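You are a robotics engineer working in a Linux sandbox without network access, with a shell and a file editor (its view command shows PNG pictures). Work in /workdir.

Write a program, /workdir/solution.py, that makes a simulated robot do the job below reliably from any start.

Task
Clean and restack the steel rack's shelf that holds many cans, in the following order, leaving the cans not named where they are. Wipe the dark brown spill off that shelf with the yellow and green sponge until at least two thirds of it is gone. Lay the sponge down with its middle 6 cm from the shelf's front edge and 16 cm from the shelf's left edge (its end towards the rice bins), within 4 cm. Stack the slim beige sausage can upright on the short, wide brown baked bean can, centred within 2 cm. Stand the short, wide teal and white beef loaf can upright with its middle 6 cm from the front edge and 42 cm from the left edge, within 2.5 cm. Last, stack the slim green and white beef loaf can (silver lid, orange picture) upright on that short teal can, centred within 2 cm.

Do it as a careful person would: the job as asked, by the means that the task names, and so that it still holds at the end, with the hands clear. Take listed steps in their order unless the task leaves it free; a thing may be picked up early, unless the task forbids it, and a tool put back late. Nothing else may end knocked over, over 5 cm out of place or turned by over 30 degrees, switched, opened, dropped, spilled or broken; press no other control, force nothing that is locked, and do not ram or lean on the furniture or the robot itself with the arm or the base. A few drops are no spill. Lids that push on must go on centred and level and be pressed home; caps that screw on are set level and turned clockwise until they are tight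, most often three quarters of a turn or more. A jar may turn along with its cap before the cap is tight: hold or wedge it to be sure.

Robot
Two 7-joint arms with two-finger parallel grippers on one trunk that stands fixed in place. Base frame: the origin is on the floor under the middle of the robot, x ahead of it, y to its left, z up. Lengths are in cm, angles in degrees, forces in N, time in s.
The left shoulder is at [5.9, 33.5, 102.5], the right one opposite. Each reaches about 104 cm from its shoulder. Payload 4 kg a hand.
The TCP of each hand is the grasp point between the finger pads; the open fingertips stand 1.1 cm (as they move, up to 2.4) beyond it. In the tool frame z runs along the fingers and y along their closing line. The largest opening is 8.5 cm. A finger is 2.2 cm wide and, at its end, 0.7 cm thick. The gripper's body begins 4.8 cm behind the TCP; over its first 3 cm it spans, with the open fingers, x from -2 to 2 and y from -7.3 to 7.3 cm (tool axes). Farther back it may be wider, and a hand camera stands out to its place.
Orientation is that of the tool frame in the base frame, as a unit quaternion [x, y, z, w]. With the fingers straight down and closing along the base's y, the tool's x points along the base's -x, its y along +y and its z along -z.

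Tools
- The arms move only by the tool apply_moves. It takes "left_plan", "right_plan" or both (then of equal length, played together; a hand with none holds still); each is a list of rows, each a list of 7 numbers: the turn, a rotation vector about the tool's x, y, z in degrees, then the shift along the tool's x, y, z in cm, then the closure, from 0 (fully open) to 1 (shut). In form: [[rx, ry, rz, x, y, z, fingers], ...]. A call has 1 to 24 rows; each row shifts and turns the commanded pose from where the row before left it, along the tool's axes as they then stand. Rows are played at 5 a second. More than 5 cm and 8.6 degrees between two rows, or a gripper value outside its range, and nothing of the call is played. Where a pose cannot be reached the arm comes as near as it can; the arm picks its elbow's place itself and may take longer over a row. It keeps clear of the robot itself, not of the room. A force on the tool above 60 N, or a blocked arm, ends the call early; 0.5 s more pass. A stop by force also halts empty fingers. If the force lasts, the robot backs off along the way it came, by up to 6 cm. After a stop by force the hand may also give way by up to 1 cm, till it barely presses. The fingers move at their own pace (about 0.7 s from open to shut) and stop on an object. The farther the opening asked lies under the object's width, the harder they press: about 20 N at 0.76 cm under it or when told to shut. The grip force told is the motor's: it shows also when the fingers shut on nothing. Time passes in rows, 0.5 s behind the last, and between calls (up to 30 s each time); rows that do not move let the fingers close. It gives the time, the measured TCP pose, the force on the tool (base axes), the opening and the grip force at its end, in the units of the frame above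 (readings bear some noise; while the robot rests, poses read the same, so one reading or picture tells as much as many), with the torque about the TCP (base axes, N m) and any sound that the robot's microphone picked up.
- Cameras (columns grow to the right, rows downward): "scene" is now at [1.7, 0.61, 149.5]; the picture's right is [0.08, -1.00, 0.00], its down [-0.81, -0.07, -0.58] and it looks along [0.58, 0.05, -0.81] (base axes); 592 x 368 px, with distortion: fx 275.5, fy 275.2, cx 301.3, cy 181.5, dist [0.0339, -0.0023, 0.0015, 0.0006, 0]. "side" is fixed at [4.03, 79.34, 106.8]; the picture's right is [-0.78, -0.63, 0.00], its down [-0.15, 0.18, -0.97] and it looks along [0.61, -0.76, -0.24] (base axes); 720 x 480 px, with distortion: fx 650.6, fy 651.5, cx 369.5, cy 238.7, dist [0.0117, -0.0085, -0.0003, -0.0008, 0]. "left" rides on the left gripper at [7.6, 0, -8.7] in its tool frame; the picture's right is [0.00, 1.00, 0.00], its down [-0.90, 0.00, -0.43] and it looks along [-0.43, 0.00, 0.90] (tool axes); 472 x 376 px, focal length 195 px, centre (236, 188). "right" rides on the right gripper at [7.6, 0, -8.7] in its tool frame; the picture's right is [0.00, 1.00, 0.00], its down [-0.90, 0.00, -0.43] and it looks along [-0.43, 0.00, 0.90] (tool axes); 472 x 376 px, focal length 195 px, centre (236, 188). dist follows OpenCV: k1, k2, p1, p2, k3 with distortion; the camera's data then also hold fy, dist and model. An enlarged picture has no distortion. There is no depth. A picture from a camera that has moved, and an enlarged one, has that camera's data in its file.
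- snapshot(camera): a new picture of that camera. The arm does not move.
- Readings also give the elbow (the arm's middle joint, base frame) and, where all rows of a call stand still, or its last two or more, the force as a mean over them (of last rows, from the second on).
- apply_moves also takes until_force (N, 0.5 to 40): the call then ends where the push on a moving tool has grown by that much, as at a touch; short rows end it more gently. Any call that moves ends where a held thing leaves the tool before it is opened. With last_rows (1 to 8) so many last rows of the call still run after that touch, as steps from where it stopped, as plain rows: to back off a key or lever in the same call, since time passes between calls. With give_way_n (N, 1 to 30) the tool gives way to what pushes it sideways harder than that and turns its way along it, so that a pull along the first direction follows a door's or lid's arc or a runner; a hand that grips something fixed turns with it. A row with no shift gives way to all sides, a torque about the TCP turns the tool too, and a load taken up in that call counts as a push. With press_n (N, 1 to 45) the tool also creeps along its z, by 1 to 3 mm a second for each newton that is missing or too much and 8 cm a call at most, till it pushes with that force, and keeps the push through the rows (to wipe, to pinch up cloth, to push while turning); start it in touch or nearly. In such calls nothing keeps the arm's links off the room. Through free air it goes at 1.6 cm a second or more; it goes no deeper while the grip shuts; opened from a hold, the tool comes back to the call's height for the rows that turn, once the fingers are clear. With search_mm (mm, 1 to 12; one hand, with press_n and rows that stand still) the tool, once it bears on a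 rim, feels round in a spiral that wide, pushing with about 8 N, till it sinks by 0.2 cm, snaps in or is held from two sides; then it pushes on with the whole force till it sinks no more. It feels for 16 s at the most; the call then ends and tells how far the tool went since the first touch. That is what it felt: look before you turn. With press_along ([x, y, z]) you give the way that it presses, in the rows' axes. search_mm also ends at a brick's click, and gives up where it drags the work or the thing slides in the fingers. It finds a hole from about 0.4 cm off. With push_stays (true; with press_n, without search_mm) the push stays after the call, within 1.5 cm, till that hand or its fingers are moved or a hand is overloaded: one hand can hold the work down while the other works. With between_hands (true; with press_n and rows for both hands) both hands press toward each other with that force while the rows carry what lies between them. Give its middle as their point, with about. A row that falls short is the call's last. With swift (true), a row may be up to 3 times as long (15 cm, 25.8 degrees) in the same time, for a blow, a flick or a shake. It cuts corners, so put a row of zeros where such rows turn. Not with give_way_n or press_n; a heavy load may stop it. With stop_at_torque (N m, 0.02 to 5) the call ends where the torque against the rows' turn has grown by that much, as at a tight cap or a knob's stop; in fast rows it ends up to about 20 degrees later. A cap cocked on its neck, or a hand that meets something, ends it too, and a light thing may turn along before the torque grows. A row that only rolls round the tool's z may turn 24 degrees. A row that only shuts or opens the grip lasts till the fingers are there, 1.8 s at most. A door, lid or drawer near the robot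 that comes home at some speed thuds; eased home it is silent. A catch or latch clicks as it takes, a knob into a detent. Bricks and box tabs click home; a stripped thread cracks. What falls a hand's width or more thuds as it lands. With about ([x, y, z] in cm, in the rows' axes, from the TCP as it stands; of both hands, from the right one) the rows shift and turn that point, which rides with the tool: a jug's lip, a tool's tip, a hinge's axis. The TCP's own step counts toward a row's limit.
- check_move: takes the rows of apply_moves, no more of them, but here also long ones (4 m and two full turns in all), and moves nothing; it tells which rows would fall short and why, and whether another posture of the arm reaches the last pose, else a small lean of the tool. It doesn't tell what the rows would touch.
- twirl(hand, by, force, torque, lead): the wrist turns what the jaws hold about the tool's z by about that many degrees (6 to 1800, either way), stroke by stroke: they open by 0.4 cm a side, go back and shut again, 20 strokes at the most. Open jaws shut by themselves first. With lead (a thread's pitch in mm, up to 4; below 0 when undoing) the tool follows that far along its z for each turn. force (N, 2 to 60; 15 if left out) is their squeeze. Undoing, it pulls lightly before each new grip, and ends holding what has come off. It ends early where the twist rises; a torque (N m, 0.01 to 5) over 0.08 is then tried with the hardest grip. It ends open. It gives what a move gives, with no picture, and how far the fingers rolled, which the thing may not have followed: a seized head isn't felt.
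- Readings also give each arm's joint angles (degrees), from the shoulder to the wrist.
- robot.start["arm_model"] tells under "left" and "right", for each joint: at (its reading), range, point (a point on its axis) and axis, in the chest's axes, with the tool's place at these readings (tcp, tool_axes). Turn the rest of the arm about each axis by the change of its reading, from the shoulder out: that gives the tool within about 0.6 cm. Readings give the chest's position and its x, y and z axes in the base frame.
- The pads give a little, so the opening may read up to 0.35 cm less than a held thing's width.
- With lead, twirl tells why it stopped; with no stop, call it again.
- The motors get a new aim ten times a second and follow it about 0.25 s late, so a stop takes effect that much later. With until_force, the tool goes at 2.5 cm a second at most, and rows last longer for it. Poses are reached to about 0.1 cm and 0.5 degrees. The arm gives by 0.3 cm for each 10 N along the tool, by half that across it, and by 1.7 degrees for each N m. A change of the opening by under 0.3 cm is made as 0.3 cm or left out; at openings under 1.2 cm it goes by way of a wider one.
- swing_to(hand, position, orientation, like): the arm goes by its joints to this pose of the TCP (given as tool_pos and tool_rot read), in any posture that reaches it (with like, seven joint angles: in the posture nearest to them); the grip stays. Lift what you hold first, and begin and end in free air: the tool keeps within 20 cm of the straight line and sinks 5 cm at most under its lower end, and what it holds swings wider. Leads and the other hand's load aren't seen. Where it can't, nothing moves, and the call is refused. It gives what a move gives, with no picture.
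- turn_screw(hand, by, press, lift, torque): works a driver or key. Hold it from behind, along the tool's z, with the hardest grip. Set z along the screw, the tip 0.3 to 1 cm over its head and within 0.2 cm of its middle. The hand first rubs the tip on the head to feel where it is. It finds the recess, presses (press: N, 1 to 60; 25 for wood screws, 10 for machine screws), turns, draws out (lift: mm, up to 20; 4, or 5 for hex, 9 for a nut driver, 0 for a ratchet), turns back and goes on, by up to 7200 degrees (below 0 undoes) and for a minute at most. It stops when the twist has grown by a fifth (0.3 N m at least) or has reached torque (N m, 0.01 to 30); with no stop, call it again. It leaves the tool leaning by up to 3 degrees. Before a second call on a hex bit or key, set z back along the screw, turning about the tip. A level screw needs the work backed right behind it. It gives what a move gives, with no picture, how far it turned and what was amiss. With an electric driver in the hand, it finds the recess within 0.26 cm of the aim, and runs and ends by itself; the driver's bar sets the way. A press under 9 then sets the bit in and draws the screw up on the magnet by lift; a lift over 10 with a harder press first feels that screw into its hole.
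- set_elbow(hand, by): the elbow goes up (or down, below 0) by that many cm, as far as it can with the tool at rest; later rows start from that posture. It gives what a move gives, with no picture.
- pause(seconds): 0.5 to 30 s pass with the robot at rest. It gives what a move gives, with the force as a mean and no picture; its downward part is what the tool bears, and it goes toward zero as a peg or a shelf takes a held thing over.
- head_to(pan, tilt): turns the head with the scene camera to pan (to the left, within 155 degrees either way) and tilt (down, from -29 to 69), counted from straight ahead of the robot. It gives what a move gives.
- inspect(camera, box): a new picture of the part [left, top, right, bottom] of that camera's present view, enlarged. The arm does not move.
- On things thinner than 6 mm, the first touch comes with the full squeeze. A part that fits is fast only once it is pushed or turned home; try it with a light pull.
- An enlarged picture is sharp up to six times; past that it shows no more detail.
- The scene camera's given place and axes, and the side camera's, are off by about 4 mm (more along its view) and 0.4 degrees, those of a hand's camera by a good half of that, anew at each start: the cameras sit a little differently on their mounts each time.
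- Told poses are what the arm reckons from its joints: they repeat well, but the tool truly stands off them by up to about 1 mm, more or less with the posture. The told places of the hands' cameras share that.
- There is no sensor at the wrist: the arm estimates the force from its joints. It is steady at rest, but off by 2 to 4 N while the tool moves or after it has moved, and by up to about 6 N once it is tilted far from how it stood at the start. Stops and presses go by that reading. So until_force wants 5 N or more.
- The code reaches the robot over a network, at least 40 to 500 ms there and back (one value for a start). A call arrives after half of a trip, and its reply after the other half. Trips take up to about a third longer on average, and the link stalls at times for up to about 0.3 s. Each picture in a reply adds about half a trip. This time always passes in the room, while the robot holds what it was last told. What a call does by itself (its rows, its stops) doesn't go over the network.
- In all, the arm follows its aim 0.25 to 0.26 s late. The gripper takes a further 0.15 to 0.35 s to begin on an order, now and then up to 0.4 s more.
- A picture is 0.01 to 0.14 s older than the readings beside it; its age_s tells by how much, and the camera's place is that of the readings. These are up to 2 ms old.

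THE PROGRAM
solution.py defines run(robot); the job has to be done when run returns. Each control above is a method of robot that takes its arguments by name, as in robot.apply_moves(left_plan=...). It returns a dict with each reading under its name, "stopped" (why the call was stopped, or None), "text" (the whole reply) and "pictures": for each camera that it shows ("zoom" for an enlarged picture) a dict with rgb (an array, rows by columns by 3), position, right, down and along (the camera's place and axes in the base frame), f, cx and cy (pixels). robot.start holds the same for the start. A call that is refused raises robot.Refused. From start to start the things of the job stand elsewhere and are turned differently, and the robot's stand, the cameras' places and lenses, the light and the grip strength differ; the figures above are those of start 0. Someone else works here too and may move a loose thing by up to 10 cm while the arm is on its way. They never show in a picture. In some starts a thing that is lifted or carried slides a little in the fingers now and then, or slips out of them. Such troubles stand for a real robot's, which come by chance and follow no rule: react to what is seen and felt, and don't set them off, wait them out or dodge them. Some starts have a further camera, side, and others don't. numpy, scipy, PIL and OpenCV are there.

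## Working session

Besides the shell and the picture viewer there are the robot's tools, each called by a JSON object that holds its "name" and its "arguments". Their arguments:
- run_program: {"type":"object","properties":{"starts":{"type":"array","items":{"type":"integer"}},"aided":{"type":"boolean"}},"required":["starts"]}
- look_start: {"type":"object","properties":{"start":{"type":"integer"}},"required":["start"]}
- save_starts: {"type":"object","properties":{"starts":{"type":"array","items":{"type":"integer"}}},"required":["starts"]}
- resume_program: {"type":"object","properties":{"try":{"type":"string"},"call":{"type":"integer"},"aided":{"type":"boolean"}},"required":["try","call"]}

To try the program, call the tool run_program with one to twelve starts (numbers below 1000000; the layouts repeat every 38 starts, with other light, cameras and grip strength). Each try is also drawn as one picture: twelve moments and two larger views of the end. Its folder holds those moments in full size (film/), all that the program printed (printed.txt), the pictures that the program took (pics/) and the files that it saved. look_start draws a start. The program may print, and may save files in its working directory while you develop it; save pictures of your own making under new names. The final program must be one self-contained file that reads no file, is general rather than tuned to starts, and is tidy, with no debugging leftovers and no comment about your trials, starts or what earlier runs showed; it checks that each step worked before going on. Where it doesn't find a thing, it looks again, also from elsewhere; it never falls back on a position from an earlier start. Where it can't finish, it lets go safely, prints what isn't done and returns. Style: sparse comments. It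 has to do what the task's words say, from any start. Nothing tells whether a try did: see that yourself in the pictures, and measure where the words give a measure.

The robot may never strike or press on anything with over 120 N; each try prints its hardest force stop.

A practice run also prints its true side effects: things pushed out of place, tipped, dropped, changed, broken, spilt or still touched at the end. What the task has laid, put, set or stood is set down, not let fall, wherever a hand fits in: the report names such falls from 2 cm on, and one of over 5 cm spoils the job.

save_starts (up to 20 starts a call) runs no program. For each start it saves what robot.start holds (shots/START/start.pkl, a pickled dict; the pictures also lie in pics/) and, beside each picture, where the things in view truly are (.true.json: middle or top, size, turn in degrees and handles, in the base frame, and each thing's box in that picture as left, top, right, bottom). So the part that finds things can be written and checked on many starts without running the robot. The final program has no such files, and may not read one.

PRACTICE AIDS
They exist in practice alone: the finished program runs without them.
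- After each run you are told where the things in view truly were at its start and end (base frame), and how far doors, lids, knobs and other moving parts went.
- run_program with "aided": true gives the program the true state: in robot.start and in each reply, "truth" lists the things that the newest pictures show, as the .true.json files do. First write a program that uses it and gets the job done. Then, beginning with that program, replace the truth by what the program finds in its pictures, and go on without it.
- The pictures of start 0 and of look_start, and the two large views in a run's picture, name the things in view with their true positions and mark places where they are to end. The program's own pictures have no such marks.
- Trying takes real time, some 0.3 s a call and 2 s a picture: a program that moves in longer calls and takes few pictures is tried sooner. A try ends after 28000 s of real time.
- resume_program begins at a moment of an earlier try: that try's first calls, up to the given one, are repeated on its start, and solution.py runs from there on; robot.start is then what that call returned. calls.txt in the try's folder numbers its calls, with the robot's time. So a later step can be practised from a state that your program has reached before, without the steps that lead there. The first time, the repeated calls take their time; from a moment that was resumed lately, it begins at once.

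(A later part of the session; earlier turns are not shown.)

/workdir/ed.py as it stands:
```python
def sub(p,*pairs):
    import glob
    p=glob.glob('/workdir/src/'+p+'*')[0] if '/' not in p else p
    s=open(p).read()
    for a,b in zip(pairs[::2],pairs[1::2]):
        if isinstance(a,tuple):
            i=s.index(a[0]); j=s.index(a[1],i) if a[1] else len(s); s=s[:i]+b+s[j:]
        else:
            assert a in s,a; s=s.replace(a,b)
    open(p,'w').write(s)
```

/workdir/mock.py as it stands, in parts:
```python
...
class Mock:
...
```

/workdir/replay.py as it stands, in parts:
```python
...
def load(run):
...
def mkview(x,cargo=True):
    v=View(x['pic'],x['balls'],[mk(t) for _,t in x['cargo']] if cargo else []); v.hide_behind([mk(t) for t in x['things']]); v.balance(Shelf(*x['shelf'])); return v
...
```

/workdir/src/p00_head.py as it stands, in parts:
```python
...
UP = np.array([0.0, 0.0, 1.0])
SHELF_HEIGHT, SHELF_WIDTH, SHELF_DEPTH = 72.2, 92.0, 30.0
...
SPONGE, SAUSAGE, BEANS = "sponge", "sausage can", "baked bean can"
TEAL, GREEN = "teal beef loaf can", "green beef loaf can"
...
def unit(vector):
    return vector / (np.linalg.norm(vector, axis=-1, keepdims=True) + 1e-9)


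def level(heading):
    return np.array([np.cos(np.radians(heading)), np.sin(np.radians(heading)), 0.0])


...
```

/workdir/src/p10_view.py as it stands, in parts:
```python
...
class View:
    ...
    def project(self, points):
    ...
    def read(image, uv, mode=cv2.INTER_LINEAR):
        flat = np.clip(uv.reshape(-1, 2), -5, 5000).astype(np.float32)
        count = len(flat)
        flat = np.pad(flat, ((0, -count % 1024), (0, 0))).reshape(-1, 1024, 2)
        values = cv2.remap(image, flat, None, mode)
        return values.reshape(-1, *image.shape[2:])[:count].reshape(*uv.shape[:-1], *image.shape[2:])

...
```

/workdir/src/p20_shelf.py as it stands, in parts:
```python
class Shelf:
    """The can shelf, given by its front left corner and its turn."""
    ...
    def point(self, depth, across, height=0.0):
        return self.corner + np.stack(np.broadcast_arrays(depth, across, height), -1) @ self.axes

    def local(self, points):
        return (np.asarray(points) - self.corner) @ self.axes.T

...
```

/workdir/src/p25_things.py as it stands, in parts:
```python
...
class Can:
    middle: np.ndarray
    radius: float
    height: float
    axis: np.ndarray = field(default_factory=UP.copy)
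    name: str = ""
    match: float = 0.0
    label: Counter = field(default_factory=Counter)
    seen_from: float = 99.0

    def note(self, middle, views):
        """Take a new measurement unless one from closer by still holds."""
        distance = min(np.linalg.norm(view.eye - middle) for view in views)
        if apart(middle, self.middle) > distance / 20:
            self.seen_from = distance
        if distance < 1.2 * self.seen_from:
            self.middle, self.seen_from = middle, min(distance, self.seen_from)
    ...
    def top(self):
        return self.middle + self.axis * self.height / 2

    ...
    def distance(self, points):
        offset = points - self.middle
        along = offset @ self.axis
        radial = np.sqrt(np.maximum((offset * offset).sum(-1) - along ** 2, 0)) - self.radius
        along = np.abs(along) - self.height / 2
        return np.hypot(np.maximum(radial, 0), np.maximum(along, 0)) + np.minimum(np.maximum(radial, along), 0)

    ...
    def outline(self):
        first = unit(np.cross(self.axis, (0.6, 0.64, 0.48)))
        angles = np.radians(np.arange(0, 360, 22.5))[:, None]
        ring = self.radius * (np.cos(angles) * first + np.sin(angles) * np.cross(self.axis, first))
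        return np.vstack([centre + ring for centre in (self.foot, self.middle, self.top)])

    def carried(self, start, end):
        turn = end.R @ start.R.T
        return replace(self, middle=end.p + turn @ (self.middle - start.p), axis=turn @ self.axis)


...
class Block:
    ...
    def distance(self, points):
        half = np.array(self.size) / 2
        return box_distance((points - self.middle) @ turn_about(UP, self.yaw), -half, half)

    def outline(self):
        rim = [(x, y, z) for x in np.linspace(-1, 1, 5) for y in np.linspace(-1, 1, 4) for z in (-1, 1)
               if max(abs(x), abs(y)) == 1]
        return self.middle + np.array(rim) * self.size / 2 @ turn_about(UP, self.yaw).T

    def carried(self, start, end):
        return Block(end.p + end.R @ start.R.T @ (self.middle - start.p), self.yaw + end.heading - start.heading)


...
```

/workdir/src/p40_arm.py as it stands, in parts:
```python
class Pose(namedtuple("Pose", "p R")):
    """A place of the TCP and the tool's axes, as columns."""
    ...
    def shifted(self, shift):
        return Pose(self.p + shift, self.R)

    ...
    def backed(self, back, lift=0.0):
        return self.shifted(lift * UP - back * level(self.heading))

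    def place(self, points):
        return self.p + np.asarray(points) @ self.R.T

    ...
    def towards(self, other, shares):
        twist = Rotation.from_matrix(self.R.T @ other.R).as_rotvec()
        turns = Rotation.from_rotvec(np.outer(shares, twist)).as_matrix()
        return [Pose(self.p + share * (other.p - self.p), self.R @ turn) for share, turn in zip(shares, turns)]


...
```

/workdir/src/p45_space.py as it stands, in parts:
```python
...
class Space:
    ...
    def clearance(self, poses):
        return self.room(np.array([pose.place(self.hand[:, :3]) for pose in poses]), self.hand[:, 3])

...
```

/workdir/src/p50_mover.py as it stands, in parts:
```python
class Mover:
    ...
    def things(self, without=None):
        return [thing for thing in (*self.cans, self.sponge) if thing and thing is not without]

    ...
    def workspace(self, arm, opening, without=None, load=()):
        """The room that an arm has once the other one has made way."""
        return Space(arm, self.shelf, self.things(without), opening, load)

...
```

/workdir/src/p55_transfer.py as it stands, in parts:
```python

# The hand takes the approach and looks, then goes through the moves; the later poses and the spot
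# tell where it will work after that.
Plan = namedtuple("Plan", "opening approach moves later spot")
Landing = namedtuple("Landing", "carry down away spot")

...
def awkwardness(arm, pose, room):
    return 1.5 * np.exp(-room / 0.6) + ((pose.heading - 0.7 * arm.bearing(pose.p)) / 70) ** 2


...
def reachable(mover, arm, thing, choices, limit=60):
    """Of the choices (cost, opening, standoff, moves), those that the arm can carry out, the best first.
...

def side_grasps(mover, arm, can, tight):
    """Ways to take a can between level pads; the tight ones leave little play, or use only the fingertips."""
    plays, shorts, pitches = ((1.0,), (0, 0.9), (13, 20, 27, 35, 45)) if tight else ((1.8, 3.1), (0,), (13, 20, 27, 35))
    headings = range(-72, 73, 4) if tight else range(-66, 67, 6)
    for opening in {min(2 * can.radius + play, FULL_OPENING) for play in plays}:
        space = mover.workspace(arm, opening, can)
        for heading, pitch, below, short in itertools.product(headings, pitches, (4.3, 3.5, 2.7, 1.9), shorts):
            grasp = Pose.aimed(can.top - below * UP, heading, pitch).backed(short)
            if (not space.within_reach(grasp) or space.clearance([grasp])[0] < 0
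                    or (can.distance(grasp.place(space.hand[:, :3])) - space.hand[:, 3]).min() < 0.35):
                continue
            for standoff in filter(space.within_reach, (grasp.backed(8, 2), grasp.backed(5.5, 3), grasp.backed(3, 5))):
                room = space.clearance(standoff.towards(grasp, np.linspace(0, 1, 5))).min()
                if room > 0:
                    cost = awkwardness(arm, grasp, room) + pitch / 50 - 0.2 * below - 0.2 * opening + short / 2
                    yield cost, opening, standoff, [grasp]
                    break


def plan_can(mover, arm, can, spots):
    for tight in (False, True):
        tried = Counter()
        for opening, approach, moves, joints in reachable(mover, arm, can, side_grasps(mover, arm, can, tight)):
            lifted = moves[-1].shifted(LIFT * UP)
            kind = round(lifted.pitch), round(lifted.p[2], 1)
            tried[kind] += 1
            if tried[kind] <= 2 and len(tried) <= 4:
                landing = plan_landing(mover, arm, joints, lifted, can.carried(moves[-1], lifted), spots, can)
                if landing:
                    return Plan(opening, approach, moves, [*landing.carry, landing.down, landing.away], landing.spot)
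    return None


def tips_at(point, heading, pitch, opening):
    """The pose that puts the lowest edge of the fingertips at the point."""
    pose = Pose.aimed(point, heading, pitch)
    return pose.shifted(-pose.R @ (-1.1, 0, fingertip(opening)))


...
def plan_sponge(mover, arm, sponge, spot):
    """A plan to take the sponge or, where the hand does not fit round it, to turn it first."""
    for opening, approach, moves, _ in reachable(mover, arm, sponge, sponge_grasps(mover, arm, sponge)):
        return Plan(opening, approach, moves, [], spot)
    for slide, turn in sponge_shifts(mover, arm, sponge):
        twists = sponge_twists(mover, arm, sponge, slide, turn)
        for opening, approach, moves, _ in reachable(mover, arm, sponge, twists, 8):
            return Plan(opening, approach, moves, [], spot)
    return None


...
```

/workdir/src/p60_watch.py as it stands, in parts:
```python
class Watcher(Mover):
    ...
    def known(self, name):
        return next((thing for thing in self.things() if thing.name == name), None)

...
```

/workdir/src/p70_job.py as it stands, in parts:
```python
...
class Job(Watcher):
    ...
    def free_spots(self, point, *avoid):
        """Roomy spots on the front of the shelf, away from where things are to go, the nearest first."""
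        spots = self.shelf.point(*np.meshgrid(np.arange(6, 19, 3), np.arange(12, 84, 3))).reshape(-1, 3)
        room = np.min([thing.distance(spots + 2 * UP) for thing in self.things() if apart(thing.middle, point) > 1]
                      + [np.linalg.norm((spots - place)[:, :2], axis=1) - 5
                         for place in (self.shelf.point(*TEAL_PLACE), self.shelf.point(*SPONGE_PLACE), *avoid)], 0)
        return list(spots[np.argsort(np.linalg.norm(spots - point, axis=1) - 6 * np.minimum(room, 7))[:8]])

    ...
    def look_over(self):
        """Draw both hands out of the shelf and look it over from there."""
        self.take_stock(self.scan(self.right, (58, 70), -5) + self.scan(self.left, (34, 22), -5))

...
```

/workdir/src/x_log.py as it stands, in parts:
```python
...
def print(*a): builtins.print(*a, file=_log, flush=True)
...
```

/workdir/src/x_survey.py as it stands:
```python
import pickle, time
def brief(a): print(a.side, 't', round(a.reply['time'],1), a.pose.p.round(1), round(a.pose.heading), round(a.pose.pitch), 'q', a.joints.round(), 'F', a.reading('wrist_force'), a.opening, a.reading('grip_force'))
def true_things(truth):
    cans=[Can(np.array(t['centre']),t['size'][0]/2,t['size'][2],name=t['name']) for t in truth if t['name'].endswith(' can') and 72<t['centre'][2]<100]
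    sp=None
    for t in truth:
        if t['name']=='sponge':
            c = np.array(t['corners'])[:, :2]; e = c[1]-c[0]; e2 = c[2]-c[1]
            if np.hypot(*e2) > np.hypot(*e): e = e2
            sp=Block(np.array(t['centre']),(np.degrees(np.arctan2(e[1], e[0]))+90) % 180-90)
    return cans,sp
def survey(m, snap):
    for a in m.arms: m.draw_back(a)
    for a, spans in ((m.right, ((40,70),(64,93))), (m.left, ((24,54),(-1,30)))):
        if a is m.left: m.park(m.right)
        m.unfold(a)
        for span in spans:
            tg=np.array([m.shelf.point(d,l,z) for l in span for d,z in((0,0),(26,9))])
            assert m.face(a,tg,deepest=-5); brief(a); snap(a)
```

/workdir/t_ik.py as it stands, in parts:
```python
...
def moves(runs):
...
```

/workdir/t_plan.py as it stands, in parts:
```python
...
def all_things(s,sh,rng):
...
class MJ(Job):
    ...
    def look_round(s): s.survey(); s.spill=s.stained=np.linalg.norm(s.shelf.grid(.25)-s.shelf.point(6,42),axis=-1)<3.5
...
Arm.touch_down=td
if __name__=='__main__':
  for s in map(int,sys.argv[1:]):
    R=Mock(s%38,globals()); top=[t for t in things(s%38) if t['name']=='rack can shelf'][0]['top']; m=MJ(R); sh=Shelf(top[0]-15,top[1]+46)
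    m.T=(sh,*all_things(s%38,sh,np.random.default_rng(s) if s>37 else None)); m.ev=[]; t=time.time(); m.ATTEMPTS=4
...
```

View /tmp/v.png

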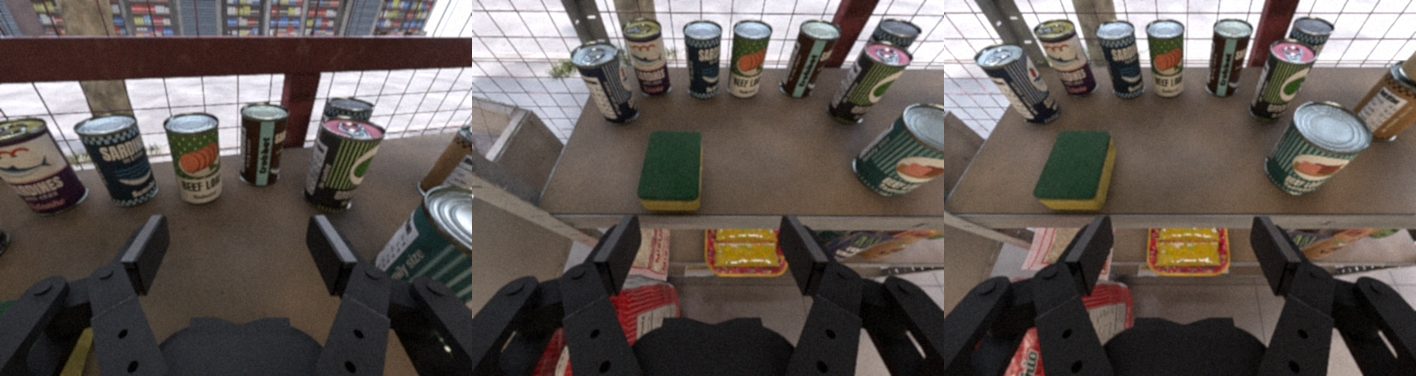

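```bash
cd /workdir && cat > t_tight.py <<'E'
from t_plan import *
def setup(s):
    R=Mock(s,globals()); top=[t for t in things(s) if t['name']=='rack can shelf'][0]['top']; m=MJ(R); sh=Shelf(top[0]-15,top[1]+46)
    m.T=(sh,*all_things(s,sh,None)); m.ev=[]; import t_plan; t_plan.m=m; m.look_round(); m.look_over(); m.sponge=Block(sh.point(5.4,16,1.6),0); return m
def case(m,seed,mingap=0.5,maxgap=2.6):
    rng=np.random.default_rng(seed); sh=m.shelf; m.cans=[replace(c) for c in m.T[1]]
    name=(SAUSAGE,TEAL,GREEN)[seed%3]; t=m.known(name); p=t.middle.copy()
    if name!=SAUSAGE: m.known(SAUSAGE).middle=m.known(BEANS).top+4.4*UP
    if name==GREEN: m.known(TEAL).middle=sh.point(6,42,3.9)
    while True:
        t.middle=p+rng.uniform(5,10)*level(rng.uniform(0,360)); L=sh.local(t.outline())
        gaps=sorted(o.distance(t.middle-2.5*UP)-t.radius for o in m.things(t))
        if L[:,0].min()>0 and L[:,0].max()<30 and L[:,1].max()<89 and gaps[0]>mingap: return t,gaps
if __name__=='__main__':
  for s in map(int,sys.argv[1:]):
    m=setup(s); n=0; bad=[]; t0=time.time()
    for seed in range(s*100,s*100+45):
        t,gaps=case(m,seed); n+=1
        if gaps[0]>3: continue
        arms=sorted(m.arms,key=lambda a:-a.sign*t.middle[1])
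        if not any(plan_can(m,a,t,m.free_spots(t.foot,t.foot)) for a in arms): bad.append('%d:%s(%.0f,%.0f)g%.1f/%.1f'%(seed,t.name[:2],*m.shelf.local(t.middle)[:2],*gaps[:2]))
    print(s,'F',int(m.shelf.corner[0]+.2),len(bad),'of',n,'%.0fs'%(time.time()-t0),*bad,flush=True)
E
export OMP_NUM_THREADS=1 OPENBLAS_NUM_THREADS=1; (python t_tight.py 32 5 11 & python t_tight.py 0 7 19; wait)
python - <<'E'
from replay import *
rec,calls=load('runs/015_start34'); x=rec[20]; v=mkview(x,False); sc=6
im=cv2.resize(np.ascontiguousarray(v.rgb[...,::-1]**.75*4).clip(0,255).astype(np.uint8),None,fx=sc,fy=sc,interpolation=cv2.INTER_CUBIC)
for side in('left','right'):
  P=Pose(*x['poses'][side][:2])
  for sg in(-1,1):
    for th,col in((0,(0,255,0)),(.7,(0,255,255)),(1.3,(0,0,255))):
        for z in (0,1,2,3,4):
            uv=(v.project(P.place([1.1,sg*(4.25+th),1.1-z]))+.5)*sc; cv2.circle(im,tuple(uv.round().astype(int).tolist()),2,col,-1)
cv2.imwrite('/tmp/v.png',np.hstack([im[140*sc:250*sc,20*sc:140*sc],im[200*sc:310*sc,80*sc:190*sc]]))
E
```

```text
32 F 65 1 of 45 10s 3216:sa(17,70)g0.7/1.5
0 F 60 3 of 45 12s 0:sa(16,69)g1.5/2.8 15:sa(18,68)g1.8/2.5 23:gr(12,37)g1.2/1.8
5 F 70 6 of 45 16s 504:sa(16,69)g1.6/2.7 509:gr(12,37)g1.5/1.9 515:gr(24,26)g1.4/3.8 519:sa(17,69)g1.6/2.3 525:sa(20,68)g1.1/2.5 533:gr(12,36)g1.8/2.1
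7 F 55 5 of 45 18s 708:sa(19,70)g0.5/1.5 716:gr(11,37)g1.2/2.3 729:sa(20,65)g1.2/3.9 731:gr(26,28)g2.0/3.8 734:gr(11,36)g1.9/2.8
19 F 70 5 of 45 11s 1907:gr(12,38)g0.6/1.4 1919:gr(11,37)g0.9/2.1 1927:te(22,80)g0.6/1.0 1934:gr(24,28)g1.6/3.5 1937:gr(25,29)g0.7/4.6
11 F 50 5 of 45 30s 1104:sa(17,69)g1.4/2.2 1113:sa(21,67)g1.4/1.7 1122:sa(17,70)g1.4/1.8 1131:sa(19,69)g0.7/2.4 1133:gr(9,36)g1.0/4.4
```

View /tmp/v.png

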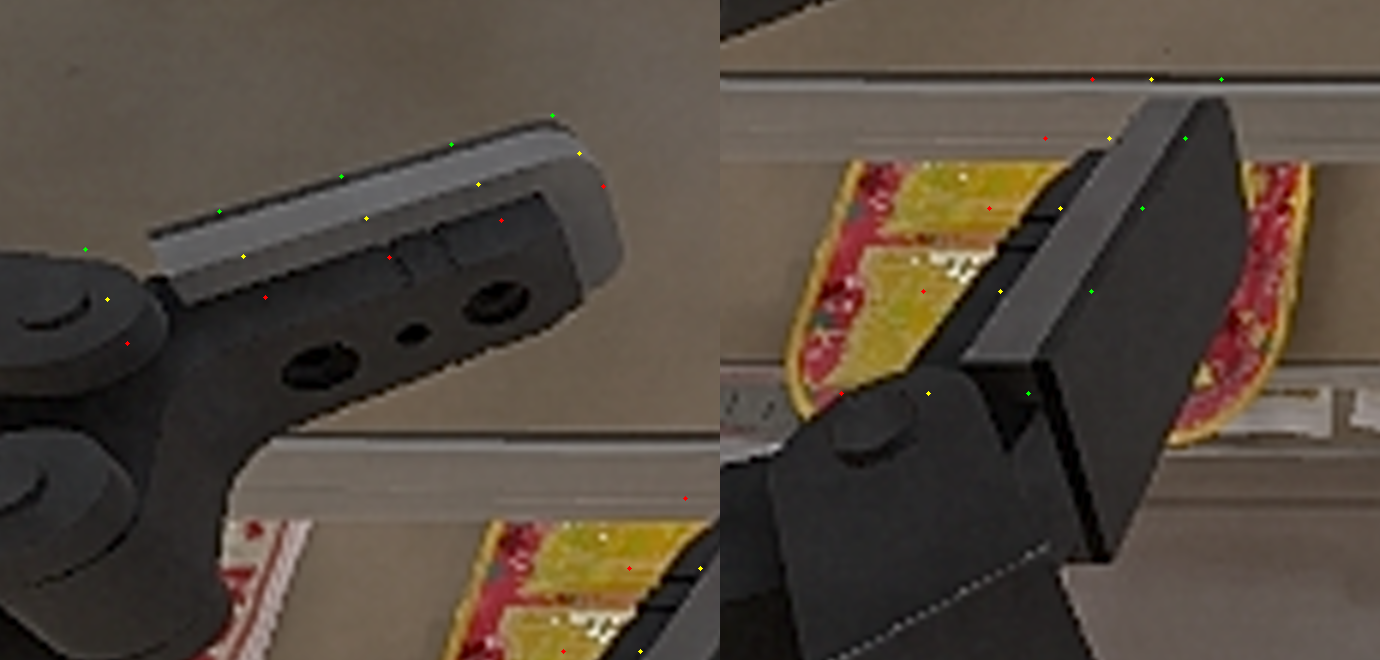

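```bash
cd /workdir && cat > t_tight2.py <<'E'
from t_tight import *
import t_plan
G=t_plan.__dict__
src=open('src/p55_transfer.py').read(); src=src[src.index('def side_grasps'):src.index('def plan_can')]
def variant(play,shorts,clear):
    exec(src.replace('((1.0,), (0, 0.9),',f'(({play},), {shorts},').replace('< 0.35',f'< {clear}'),G)
C={32:[3216],0:[0,15,23],5:[504,509,515,519,525,533],7:[708,716,729,731,734],19:[1907,1919,1927,1934,1937],11:[1104,1113,1122,1131,1133]}
for s in map(int,sys.argv[1:]):
    m=setup(s)
    for seed in C[s]:
        t,gaps=case(m,seed); arms=sorted(m.arms,key=lambda a:-a.sign*t.middle[1]); o=[]
        for play,shorts,clear,give in((.6,(0,.9),.2,0),(.6,(.7,1.4),.2,0),(.6,(.7,1.4),.2,.3),(.6,(.7,1.4),.2,.7)):
            variant(play,shorts,clear)
            for c in m.cans: c.radius-=give*(c is not t)
            p=next(filter(None,(plan_can(m,a,t,m.free_spots(t.foot,t.foot)) for a in arms)),None)
            n=sum(len(list(G['side_grasps'](m,a,t,True))) for a in arms) if not p else 0
            for c in m.cans: c.radius+=give*(c is not t)
            o.append('%.0f/%.0f/%.1f'%(p.moves[-1].heading,p.moves[-1].pitch,t.top[2]-p.moves[-1].p[2]) if p else f'-{n}')
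            if p: break
        print('%d:%s(%.0f,%.0f)g%.1f/%.1f'%(seed,t.name[:2],*m.shelf.local(t.middle)[:2],*gaps[:2]),*o,flush=True)
E
export OMP_NUM_THREADS=1 OPENBLAS_NUM_THREADS=1; (python t_tight2.py 32 5 11 >/tmp/a.txt & python t_tight2.py 0 7 19 >/tmp/b.txt; wait); cat /tmp/a.txt /tmp/b.txt
```

```text
3216:sa(17,70)g0.7/1.5 -0 -0 -52/27/3.5
504:sa(16,69)g1.6/2.7 -0 -0 -8/13/4.3
509:gr(12,37)g1.5/1.9 -0 -0 -48/13/4.3
515:gr(24,26)g1.4/3.8 -0 -0 -0 8/13/4.3
519:sa(17,69)g1.6/2.3 -0 -0 -0 -12/35/1.9
525:sa(20,68)g1.1/2.5 -0 -0 -0 16/35/1.9
533:gr(12,36)g1.8/2.1 -48/13/4.3
1104:sa(17,69)g1.4/2.2 -0 -0 -0 -0
1113:sa(21,67)g1.4/1.7 -0 -0 -0 -1
1122:sa(17,70)g1.4/1.8 -0 -0 -0 -0
1131:sa(19,69)g0.7/2.4 -0 -0 -0 -0
1133:gr(9,36)g1.0/4.4 -0 -60/20/2.7
0:sa(16,69)g1.5/2.8 -0 -0 -0 -48/27/1.9
15:sa(18,68)g1.8/2.5 -0 -0 -0 -0
23:gr(12,37)g1.2/1.8 -0 -0 -0 12/35/1.9
708:sa(19,70)g0.5/1.5 -0 -6 -36/35/4.3
716:gr(11,37)g1.2/2.3 -0 -0 -0 18/35/1.9
729:sa(20,65)g1.2/3.9 -0 -0 -2 16/13/4.3
731:gr(26,28)g2.0/3.8 -0 -0 -0 -4/13/4.3
734:gr(11,36)g1.9/2.8 -48/13/4.3
1907:gr(12,38)g0.6/1.4 -0 -0 -0 0/35/1.9
1919:gr(11,37)g0.9/2.1 -0 -0 -0 -0
1927:te(22,80)g0.6/1.0 -0 -0 4/13/3.5
1934:gr(24,28)g1.6/3.5 -0 -0 -4/13/4.3
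1937:gr(25,29)g0.7/4.6 -0 -0 -0 -0
```

```bash
cd /workdir && python - <<'E'
from ed import sub
sub('p55',('# The hand takes the approach','Landing ='),'''# The hand takes the approach and looks, then goes through the moves; the later poses and the spot tell where
# it will work after that. If the moves only shift the thing, shifted is the thing as it should be then.
Plan = namedtuple("Plan", "opening approach moves later spot shifted", defaults=[None])
''',
'''        space = mover.workspace(arm, opening, can)
        for heading, pitch, below''','''        space = mover.workspace(arm, opening, mover.known(can.name))
        for heading, pitch, below''',
'def tips_at(','''def can_shifts(mover, can):
    """Short slides that give a can more room, the best first."""
    def gaps(shift):
        return np.array([thing.distance(can.foot + shift + 2 * UP) - can.radius for thing in mover.things(can)])

    found, least = [], min(gaps(0).min(), 0.8) - 0.2
    for heading, length in itertools.product(range(-120, 121, 15), (1.2, 2.0, 3.0, 4.5)):
        shift = length * level(heading)
        depth, across, _ = mover.shelf.local(can.foot + shift)
        if (4 < depth < SHELF_DEPTH - 3.5 and 7 < across < SHELF_WIDTH - 7
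                and all(gaps(share * shift).min() > least for share in (0.25, 0.5, 0.75, 1))):
            found.append((np.exp(-gaps(shift) / 1.5).sum() + length / 30, shift))
    return [shift for _, shift in sorted(found, key=lambda entry: entry[0])]


def can_pushes(mover, arm, can, shift):
    """Ways to slide a can with the shut fingertips, low on its side so that it does not tip."""
    before, during = mover.workspace(arm, 0), mover.workspace(arm, 0, can)
    for heading, pitch in itertools.product(range(-66, 67, 6), (24, 33, 42)):
        touch = tips_at(can.foot - (can.radius + 1.2) * unit(shift) + 1.2 * UP, heading, pitch, 0)
        start, end = touch.shifted(-0.8 * unit(shift)), touch.shifted(shift)
        for standoff in filter(before.within_reach, (start.backed(6, 4), start.backed(3, 8))):
            room = min(before.clearance(standoff.towards(start, np.linspace(0, 1, 6))).min() * 5,
                       during.clearance([start, end]).min())
            if room > 0:
                cost = awkwardness(arm, touch, room) - level(heading) @ unit(shift)
                yield cost, 0, standoff, [start, touch, end, start, standoff]
                break


def plan_nudge(mover, arm, can):
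    """A plan to push a hemmed-in can to where the fingers fit round it."""
    for shift in can_shifts(mover, can):
        there = replace(can, middle=can.middle + shift, seen_from=np.inf)
        pushes = list(can_pushes(mover, arm, can, shift))
        if pushes and any(side_grasps(mover, arm, there, tight=True)):
            for opening, approach, moves, _ in reachable(mover, arm, can, pushes, 8):
                return Plan(opening, approach, moves, [], can.foot, there)
    return None


def tips_at(''',
'''            return Plan(opening, approach, moves, [], spot)
    return None


def plan_strokes''','''            return Plan(opening, approach, moves, [], spot, sponge.carried(moves[1], moves[-2]))
    return None


def plan_strokes''')
sub('p25','seen_from: float = 99.0','seen_from: float = np.inf')
E
cat > t_tight2.py <<'E'
from t_tight import *
C={32:[3216],0:[0,15,23],5:[504,509,515,519,525,533],7:[708,716,729,731,734],19:[1907,1919,1927,1934,1937],11:[1104,1113,1122,1131,1133]}
for s in map(int,sys.argv[1:]):
    m=setup(s)
    for seed in C[s]:
        t,gaps=case(m,seed); arms=sorted(m.arms,key=lambda a:-a.sign*t.middle[1]); t0=time.time(); L=m.shelf.local(t.middle)[:2]
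        p=next(filter(None,(plan_nudge(m,a,t) for a in arms)),None); o=['%.0fs'%(time.time()-t0)]
        if p:
            o.append('push %.0f/%.0f (%.1f,%.1f)'%(p.moves[0].heading,p.moves[0].pitch,*(m.shelf.local(p.shifted.middle)[:2]-L))); t.middle=p.shifted.middle
            p=next(filter(None,(plan_can(m,a,t,m.free_spots(t.foot,t.foot)) for a in arms)),None)
            o.append('%.0f/%.0f/%.1f o%.1f'%(p.moves[-1].heading,p.moves[-1].pitch,t.top[2]-p.moves[-1].p[2],p.opening) if p else 'NO GRASP')
        print('%d:%s(%.0f,%.0f)g%.1f/%.1f'%(seed,t.name[:2],*L,*gaps[:2]),*o,flush=True)
E
export OMP_NUM_THREADS=1 OPENBLAS_NUM_THREADS=1; (python t_tight2.py 32 5 11 >/tmp/a.txt & python t_tight2.py 0 7 19 >/tmp/b.txt; wait); cat /tmp/a.txt /tmp/b.txt
```

```text
3216:sa(17,70)g0.7/1.5 7s
504:sa(16,69)g1.6/2.7 17s
509:gr(12,37)g1.5/1.9 5s push -24/24 (1.2,0.0) -56/13/4.3 o6.4
515:gr(24,26)g1.4/3.8 10s
519:sa(17,69)g1.6/2.3 8s push -6/24 (2.0,0.0) -36/27/1.9 o6.4
525:sa(20,68)g1.1/2.5 9s
533:gr(12,36)g1.8/2.1 5s push -24/24 (1.2,0.0) -54/13/3.5 o7.2
1104:sa(17,69)g1.4/2.2 22s
1113:sa(21,67)g1.4/1.7 13s
1122:sa(17,70)g1.4/1.8 11s
1131:sa(19,69)g0.7/2.4 8s
1133:gr(9,36)g1.0/4.4 5s push -48/24 (1.9,-0.5) -42/20/4.3 o7.2
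0:sa(16,69)g1.5/2.8 22s
15:sa(18,68)g1.8/2.5 25s
23:gr(12,37)g1.2/1.8 6s push -42/24 (1.2,0.0) -60/20/4.3 o6.4
708:sa(19,70)g0.5/1.5 7s
716:gr(11,37)g1.2/2.3 6s push -24/24 (1.2,0.0) -56/13/4.3 o6.4
729:sa(20,65)g1.2/3.9 1s push 6/24 (4.5,0.0) -12/27/1.9 o6.4
731:gr(26,28)g2.0/3.8 8s
734:gr(11,36)g1.9/2.8 5s push -42/24 (1.2,-0.3) -54/13/4.3 o7.2
1907:gr(12,38)g0.6/1.4 7s
1919:gr(11,37)g0.9/2.1 15s
1927:te(22,80)g0.6/1.0 2s
1934:gr(24,28)g1.6/3.5 12s
1937:gr(25,29)g0.7/4.6 6s
```

```bash
cd /workdir && md5sum solution.py final_v1.py && ls && ls src && wc -l src/* && ls runs | tail -30
```

```text
7493ea6520f195d39e957907521f03da  solution.py
7493ea6520f195d39e957907521f03da  final_v1.py
avg.py
build.sh
ed.py
ev.py
final_v1.py
iktest.py
mock.py
mont.py
pics
replay.py
runs
s_held.py
shots
solution.py
src
start0
summ.py
summ2.py
t_bias.py
t_calib.py
t_cans.py
t_col.py
t_conf.py
t_conf2.py
t_draw.py
t_grip.py
t_grip2.py
t_grip3.py
t_held.py
t_held2.py
t_ik.py
t_ik2.py
t_ik3.py
t_lab.py
t_lab2.py
t_null.py
t_ov.py
t_plan.py
t_rim.py
t_shelf.py
t_sp.py
t_survey.py
t_tight.py
t_tight2.py
t_true.py
t_views.py
t_wb.py
truthlib.py
v
explore1.py
kin0.py
p00_head.py
p10_view.py
p20_shelf.py
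p25_things.py
p30_cans.py
p35_sponge.py
p40_arm.py
p45_space.py
p50_mover.py
p55_transfer.py
p60_watch.py
p70_job.py
x_cans.py
x_fault.py
x_log.py
x_run1.py
x_run2.py
x_survey.py
    39 src/explore1.py
    78 src/kin0.py
    78 src/p00_head.py
   109 src/p10_view.py
    64 src/p20_shelf.py
    86 src/p25_things.py
   204 src/p30_cans.py
    71 src/p35_sponge.py
   294 src/p40_arm.py
   122 src/p45_space.py
   111 src/p50_mover.py
   236 src/p55_transfer.py
   135 src/p60_watch.py
   284 src/p70_job.py
    32 src/x_cans.py
    16 src/x_fault.py
    18 src/x_log.py
    33 src/x_run1.py
    55 src/x_run2.py
    19 src/x_survey.py
  2084 total
013_start4
013_start5
014_start127
014_start129
014_start131
014_start136
014_start137
014_start140
014_start143
014_start144
014_start146
014_start147
014_start148
014_start149
015_start30
015_start34
015_start37
015_start7
016_start5001
016_start5004
016_start5007
016_start5010
016_start5013
016_start5016
016_start5019
016_start5022
016_start5025
016_start5028
016_start5031
016_start5034
```

```bash
cd /workdir && for d in runs/016_*; do echo "== $d"; cat $d/printed.txt | head -20; wc -l < $d/calls.txt; tail -1 $d/calls.txt | cut -c1-150; done; ls runs/016_start5001 runs/016_start5001/pics | head -80
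```

```text
== runs/016_start5001
130
130 240.7 s snapshot
== runs/016_start5004
142
142 289.2 s snapshot
== runs/016_start5007
155
155 316.6 s snapshot
== runs/016_start5010
Stopped: no free way to take the green beef loaf can. Not done: stack the green beef loaf can on the teal beef loaf can.
107
107 206.6 s snapshot
== runs/016_start5013
144
144 260.7 s snapshot
== runs/016_start5016
130
130 265.9 s snapshot
== runs/016_start5019
162
162 296.9 s snapshot
== runs/016_start5022
120
120 219.3 s snapshot
== runs/016_start5025
147
147 308.6 s snapshot
== runs/016_start5028
133
133 260.0 s snapshot
== runs/016_start5031
130
130 226.7 s snapshot
== runs/016_start5034
134
134 276.9 s snapshot
runs/016_start5001:
calls.txt
film
film.png
pics
printed.txt
solution.py

runs/016_start5001/pics:
000_left.json
000_left.png
000_right.json
000_right.png
000_scene.json
000_scene.png
000_side.json
000_side.png
002_scene.json
002_scene.png
011_right.json
011_right.png
013_right.json
013_right.png
015_right.json
015_right.png
024_left.json
024_left.png
026_left.json
026_left.png
028_left.json
028_left.png
034_left.json
034_left.png
043_left.json
043_left.png
045_left.json
045_left.png
052_right.json
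052_right.png
060_right.json
060_right.png
061_left.json
061_left.png
062_scene.json
062_scene.png
064_right.json
064_right.png
068_right.json
068_right.png
073_left.json
073_left.png
078_right.json
078_right.png
081_right.json
081_right.png
083_right.json
083_right.png
085_right.json
085_right.png
087_left.json
087_left.png
090_right.json
090_right.png
091_left.json
091_left.png
093_right.json
093_right.png
094_left.json
094_left.png
100_right.json
100_right.png
105_right.json
105_right.png
107_right.json
107_right.png
109_right.json
109_right.png
112_right.json
112_right.png
113_left.json
```

```bash
cd /workdir && cat src/p00_head.py src/p10_view.py src/p20_shelf.py src/p25_things.py
```

```text
"""Wipe the can shelf of the steel rack and restack its cans. Lengths in cm, angles in degrees."""
import itertools
from collections import Counter, namedtuple
from contextlib import suppress
from dataclasses import dataclass, field, replace

import cv2
import numpy as np
from scipy.spatial.distance import cdist
from scipy.spatial.transform import Rotation

UP = np.array([0.0, 0.0, 1.0])

SHELF_HEIGHT, SHELF_WIDTH, SHELF_DEPTH = 72.2, 92.0, 30.0
SHELF_PITCH, BEAM, POST = 33.0, 4.4, 3.0
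SHELF_COLOUR = np.array([86.0, 75.0, 64.0])
SPONGE_SIZE = (9.0, 6.0, 3.2)
SPONGE, SAUSAGE, BEANS = "sponge", "sausage can", "baked bean can"
TEAL, GREEN = "teal beef loaf can", "green beef loaf can"
STACKS = {SAUSAGE: BEANS, GREEN: TEAL}

# Places are (distance from the front edge, distance from the left edge).
SPONGE_PLACE = (6.0, 16.0)
TEAL_PLACE = (6.0, 42.0)


class Failed(Exception):
    """A step could not be carried out."""


class Blocked(Failed):
    """There is no room at a place."""

    def __init__(self, words, place):
        super().__init__(words)
        self.place = place


def unit(vector):
    return vector / (np.linalg.norm(vector, axis=-1, keepdims=True) + 1e-9)


def level(heading):
    return np.array([np.cos(np.radians(heading)), np.sin(np.radians(heading)), 0.0])


def turn_about(axis, degrees):
    return Rotation.from_rotvec(np.radians(degrees) * np.asarray(axis)).as_matrix()


def apart(a, b):
    """Horizontal distance."""
    return float(np.hypot(*(np.asarray(a) - b)[:2]))


def half_turn(angle):
    """The direction of a line, from -90 to 90."""
    return (angle + 90) % 180 - 90


def between(values, low, high):
    return (values > low) & (values < high)


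def climb(score, start, steps, rounds=4):
    """Pattern search for the highest score; score takes a batch of parameter rows."""
    best, steps = np.array(start, float), np.array(steps, float)
    pattern = np.array(list(itertools.product((0, -1, 1), repeat=len(best))))
    for _ in range(rounds):
        for _ in range(4):
            values = score(best + pattern * steps)
            pick = int(np.argmax(values))
            best = best + pattern[pick] * steps
            if pick == 0:
                break
        steps = steps / 2
    return best, float(values[pick])


BALL = unit(np.array([way for way in itertools.product((-1.0, 0.0, 1.0), repeat=3) if any(way)]))


class View:
    """A picture with its camera; the balls and the cargo mark the robot and what it holds."""

    def __init__(self, pic, balls=(), cargo=()):
        self.pic = pic
        self.rgb = np.asarray(pic["rgb"], np.float32)
        self.eye = np.asarray(pic["position"], float)
        self.axes = np.array([pic["right"], pic["down"], pic["along"]], float)
        self.gain, self.edge_maps, self.texture_maps = np.ones(3), {}, {}
        self.robot_depth = np.full(self.rgb.shape[:2], 999, np.float32)
        for ball in sorted(balls, key=lambda ball: -np.linalg.norm(ball[:3] - self.eye)):
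            if (ball[:3] - self.eye) @ self.axes[2] > ball[3] + 1:
                self.paint(self.robot_depth, ball[:3] + (ball[3] + 0.2) * BALL, 0)
        self.hide_behind(cargo)
        self.robot_depth = self.depth

    def paint(self, image, points, value, grow=1):
        hull = cv2.convexHull(np.clip(np.round(self.project(points)), -3000, 3000).astype(np.int32))
        cv2.fillConvexPoly(image, hull, float(value))
        cv2.polylines(image, [hull], True, float(value), grow)

    def hide_behind(self, things):
        self.depth = self.robot_depth.copy()
        for thing in things:
            if (thing.middle - self.eye) @ self.axes[2] > 3:
                layer = np.full_like(self.depth, 999)
                self.paint(layer, thing.outline(), apart(thing.middle, self.eye), 3)
                self.depth = np.minimum(self.depth, layer)

    def sees(self, points):
        uv = self.project(points)
        depth = self.read(self.depth, uv, cv2.INTER_NEAREST)
        return self.shows(uv, 2) & (np.linalg.norm((points - self.eye)[..., :2], axis=-1) < depth)

    def project(self, points):
        pic = self.pic
        local = (np.asarray(points, float) - self.eye) @ self.axes.T
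        depth = np.maximum(local[..., 2], 0.05)
        x, y = local[..., 0] / depth, local[..., 1] / depth
        if pic.get("dist") is not None:
            k1, k2, p1, p2, k3 = pic["dist"]
            r2 = np.minimum(x * x + y * y, 4.0)
            gain = 1 + r2 * (k1 + r2 * (k2 + r2 * k3))
            x, y = (x * gain + 2 * p1 * x * y + p2 * (r2 + 2 * x * x),
                    y * gain + 2 * p2 * x * y + p1 * (r2 + 2 * y * y))
        return np.stack([pic["cx"] - 0.5 + pic["f"] * x,
                         pic["cy"] - 0.5 + pic.get("fy", pic["f"]) * y], -1)

    def shows(self, uv, border=1):
        rows, cols = self.rgb.shape[:2]
        return ((uv[..., 0] >= border) & (uv[..., 0] <= cols - 1 - border)
                & (uv[..., 1] >= border) & (uv[..., 1] <= rows - 1 - border))

    @staticmethod
    def read(image, uv, mode=cv2.INTER_LINEAR):
        flat = np.clip(uv.reshape(-1, 2), -5, 5000).astype(np.float32)
        count = len(flat)
        flat = np.pad(flat, ((0, -count % 1024), (0, 0))).reshape(-1, 1024, 2)
        values = cv2.remap(image, flat, None, mode)
        return values.reshape(-1, *image.shape[2:])[:count].reshape(*uv.shape[:-1], *image.shape[2:])

    def balance(self, shelf):
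        """Take out the camera's brightness and colour cast, going by the shelf's own colour."""
        points = shelf.grid(1.0)
        points = points[self.sees(points)]
        if len(points) > 60:
            self.gain = SHELF_COLOUR / (np.median(self.read(self.rgb, self.project(points)), 0) + 1)

    def colours(self, points):
        """Hue in degrees, saturation, and brightness as a multiple of the shelf's."""
        rgb = self.read(self.rgb, self.project(points)) * self.gain / SHELF_COLOUR.max()
        hsv = cv2.cvtColor(rgb.reshape(1, -1, 3).astype(np.float32), cv2.COLOR_RGB2HSV)
        return np.moveaxis(hsv.reshape(rgb.shape), -1, 0)

    def texture(self, points, blur):
        """Fine detail of the brightness, with the local contrast taken out."""
        if blur not in self.texture_maps:
            image = 16 * np.sqrt(self.rgb.mean(2) + 6)
            detail = cv2.GaussianBlur(image, (0, 0), blur) - cv2.GaussianBlur(image, (0, 0), 3 * blur)
            self.texture_maps[blur] = detail / (cv2.GaussianBlur(np.abs(detail), (0, 0), 4 * blur) + 1.5)
        return self.read(self.texture_maps[blur], self.project(points))

    def edge_map(self, blur):
        """Locally normalised colour gradients, as vectors at twice their angle."""
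        if not self.edge_maps:
            image = cv2.GaussianBlur(16 * np.sqrt(self.rgb + 6), (0, 0), 0.8)
            gx, gy = (cv2.Scharr(image, cv2.CV_32F, *order) / 32 for order in ((1, 0), (0, 1)))
            xx, yy, xy = (gx * gx).mean(2), (gy * gy).mean(2), (gx * gy).mean(2)
            size = np.sqrt(xx + yy) + 1e-3
            scale = 0.6 * size + 0.6 * cv2.GaussianBlur(size, (0, 0), 3) + 1.0
            self.edge_maps[0] = np.dstack([xx - yy, 2 * xy]) / (size * scale)[..., None]
        if blur not in self.edge_maps:
            self.edge_maps[blur] = cv2.GaussianBlur(self.edge_maps[0], (0, 0), blur)
        return self.edge_maps[blur]

    def edges(self, points, tangents, blur=0):
        """How well picture edges run along the tangents at these points, and which points show."""
        uv = self.project(points)
        run = unit(self.project(points + 0.05 * tangents) - uv)
        found = self.read(self.edge_map(blur), uv)
        match = (found[..., 0] * (run[..., 1] ** 2 - run[..., 0] ** 2)
                 - found[..., 1] * 2 * run[..., 0] * run[..., 1])
        shown = self.sees(points)
        return match * shown, shown


class Shelf:
    """The can shelf, given by its front left corner and its turn."""

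    def __init__(self, x, y, yaw=0.0):
        self.corner, self.yaw = np.array([x, y, SHELF_HEIGHT]), yaw
        self.axes = np.array([level(yaw), level(yaw - 90), UP])

    def point(self, depth, across, height=0.0):
        return self.corner + np.stack(np.broadcast_arrays(depth, across, height), -1) @ self.axes

    def local(self, points):
        return (np.asarray(points) - self.corner) @ self.axes.T

    def grid(self, step):
        return self.point(*np.meshgrid(np.arange(0.8, SHELF_DEPTH - 1, step), np.arange(2, SHELF_WIDTH - 2, step)))


def rack_outline(levels, spacing):
    """Points on the rack's long edges and their directions, in the shelf's axes."""
    low, high = min(levels) * SHELF_PITCH - 10, max(max(levels), 0.8) * SHELF_PITCH
    lines = [((-0.3, across, low), (-0.3, across, high))
             for across in (-0.3, POST, SHELF_WIDTH - POST, SHELF_WIDTH + 0.3)]
    for top in np.array(levels) * SHELF_PITCH:
        lines += [((0, POST, z), (0, SHELF_WIDTH - POST, z)) for z in (top, top - BEAM)]
        if 0 <= top <= SHELF_PITCH:
            lines += [((POST, across, top), (SHELF_DEPTH - POST, across, top)) for across in (0, SHELF_WIDTH)]
            lines.append(((SHELF_DEPTH, POST, top), (SHELF_DEPTH, SHELF_WIDTH - POST, top)))
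    points, tangents = [], []
    for a, b in np.array(lines):
        count = int(np.linalg.norm(b - a) / spacing) + 1
        points.append(np.linspace(a, b, count))
        tangents.append(np.tile(unit(b - a), (count, 1)))
    return np.vstack(points), np.vstack(tangents)


def rack_match(views, outline, poses, blur):
    shelves = [Shelf(*pose) for pose in poses]
    axes = np.array([shelf.axes for shelf in shelves])
    points = np.array([shelf.corner for shelf in shelves])[:, None] + outline[0] @ axes
    return np.mean([view.edges(points, outline[1] @ axes, blur)[0].mean(1) for view in views], 0)


def find_shelf(views):
    """Search head pictures for the rack; gives the can shelf and how well it matches."""
    poses = np.array(list(itertools.product(np.arange(40, 85, 1.5), np.arange(25, 75, 1.5), (-8, -4, 0, 4, 8))))
    coarse = rack_match(views, rack_outline((-1, 0, 1, 2), 8), poses, 2.0)
    outline = rack_outline((-1, 0, 1, 2), 2)
    fits = [climb(lambda rows: rack_match(views, outline, rows, 0.7), poses[i], (0.8, 0.8, 1.0))
            for i in np.argsort(-coarse)[:25]]
    pose, match = max(fits, key=lambda fit: fit[1])
    return Shelf(*pose), match


def refine_shelf(views, shelf):
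    """Fit the shelf to close pictures."""
    outline = rack_outline((0,), 1)
    nudges = np.arange(-3, 3.1, 0.5)
    poses = np.array([(shelf.corner[0] + x, shelf.corner[1] + y, shelf.yaw + yaw)
                      for x, y, yaw in itertools.product(nudges, nudges, (-1.2, 0, 1.2))])
    coarse = rack_match(views, outline, poses, 2.0)
    fits = [climb(lambda rows: rack_match(views, outline, rows, 1.0), poses[i], (0.3, 0.3, 0.3), 3)
            for i in np.argsort(-coarse)[:3]]
    return Shelf(*max(fits, key=lambda fit: fit[1])[0])


@dataclass(eq=False)
class Can:
    middle: np.ndarray
    radius: float
    height: float
    axis: np.ndarray = field(default_factory=UP.copy)
    name: str = ""
    match: float = 0.0
    label: Counter = field(default_factory=Counter)
    seen_from: float = np.inf

    def note(self, middle, views):
        """Take a new measurement unless one from closer by still holds."""
        distance = min(np.linalg.norm(view.eye - middle) for view in views)
        if apart(middle, self.middle) > distance / 20:
            self.seen_from = distance
        if distance < 1.2 * self.seen_from:
            self.middle, self.seen_from = middle, min(distance, self.seen_from)

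    @property
    def size(self):
        return self.radius, self.height

    @property
    def foot(self):
        return self.middle - self.axis * self.height / 2

    @property
    def top(self):
        return self.middle + self.axis * self.height / 2

    @property
    def stacked(self):
        return self.foot[2] > SHELF_HEIGHT + 3

    def distance(self, points):
        offset = points - self.middle
        along = offset @ self.axis
        radial = np.sqrt(np.maximum((offset * offset).sum(-1) - along ** 2, 0)) - self.radius
        along = np.abs(along) - self.height / 2
        return np.hypot(np.maximum(radial, 0), np.maximum(along, 0)) + np.minimum(np.maximum(radial, along), 0)

    def overlaps(self, other):
        return (apart(self.middle, other.middle) < self.radius + other.radius - 0.8
                and abs(self.middle[2] - other.middle[2]) < 4)

    def outline(self):
        first = unit(np.cross(self.axis, (0.6, 0.64, 0.48)))
        angles = np.radians(np.arange(0, 360, 22.5))[:, None]
        ring = self.radius * (np.cos(angles) * first + np.sin(angles) * np.cross(self.axis, first))
        return np.vstack([centre + ring for centre in (self.foot, self.middle, self.top)])

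    def carried(self, start, end):
        turn = end.R @ start.R.T
        return replace(self, middle=end.p + turn @ (self.middle - start.p), axis=turn @ self.axis)


@dataclass(eq=False)
class Block:
    middle: np.ndarray
    yaw: float
    size: tuple = SPONGE_SIZE
    name, axis = SPONGE, UP

    @property
    def foot(self):
        return self.middle - UP * self.size[2] / 2

    def distance(self, points):
        half = np.array(self.size) / 2
        return box_distance((points - self.middle) @ turn_about(UP, self.yaw), -half, half)

    def outline(self):
        rim = [(x, y, z) for x in np.linspace(-1, 1, 5) for y in np.linspace(-1, 1, 4) for z in (-1, 1)
               if max(abs(x), abs(y)) == 1]
        return self.middle + np.array(rim) * self.size / 2 @ turn_about(UP, self.yaw).T

    def carried(self, start, end):
        return Block(end.p + end.R @ start.R.T @ (self.middle - start.p), self.yaw + end.heading - start.heading)


def box_distance(points, low, high):
    outside = np.maximum(low - points, points - high)
    return np.linalg.norm(np.maximum(outside, 0), axis=-1) + np.minimum(outside.max(-1), 0)
```

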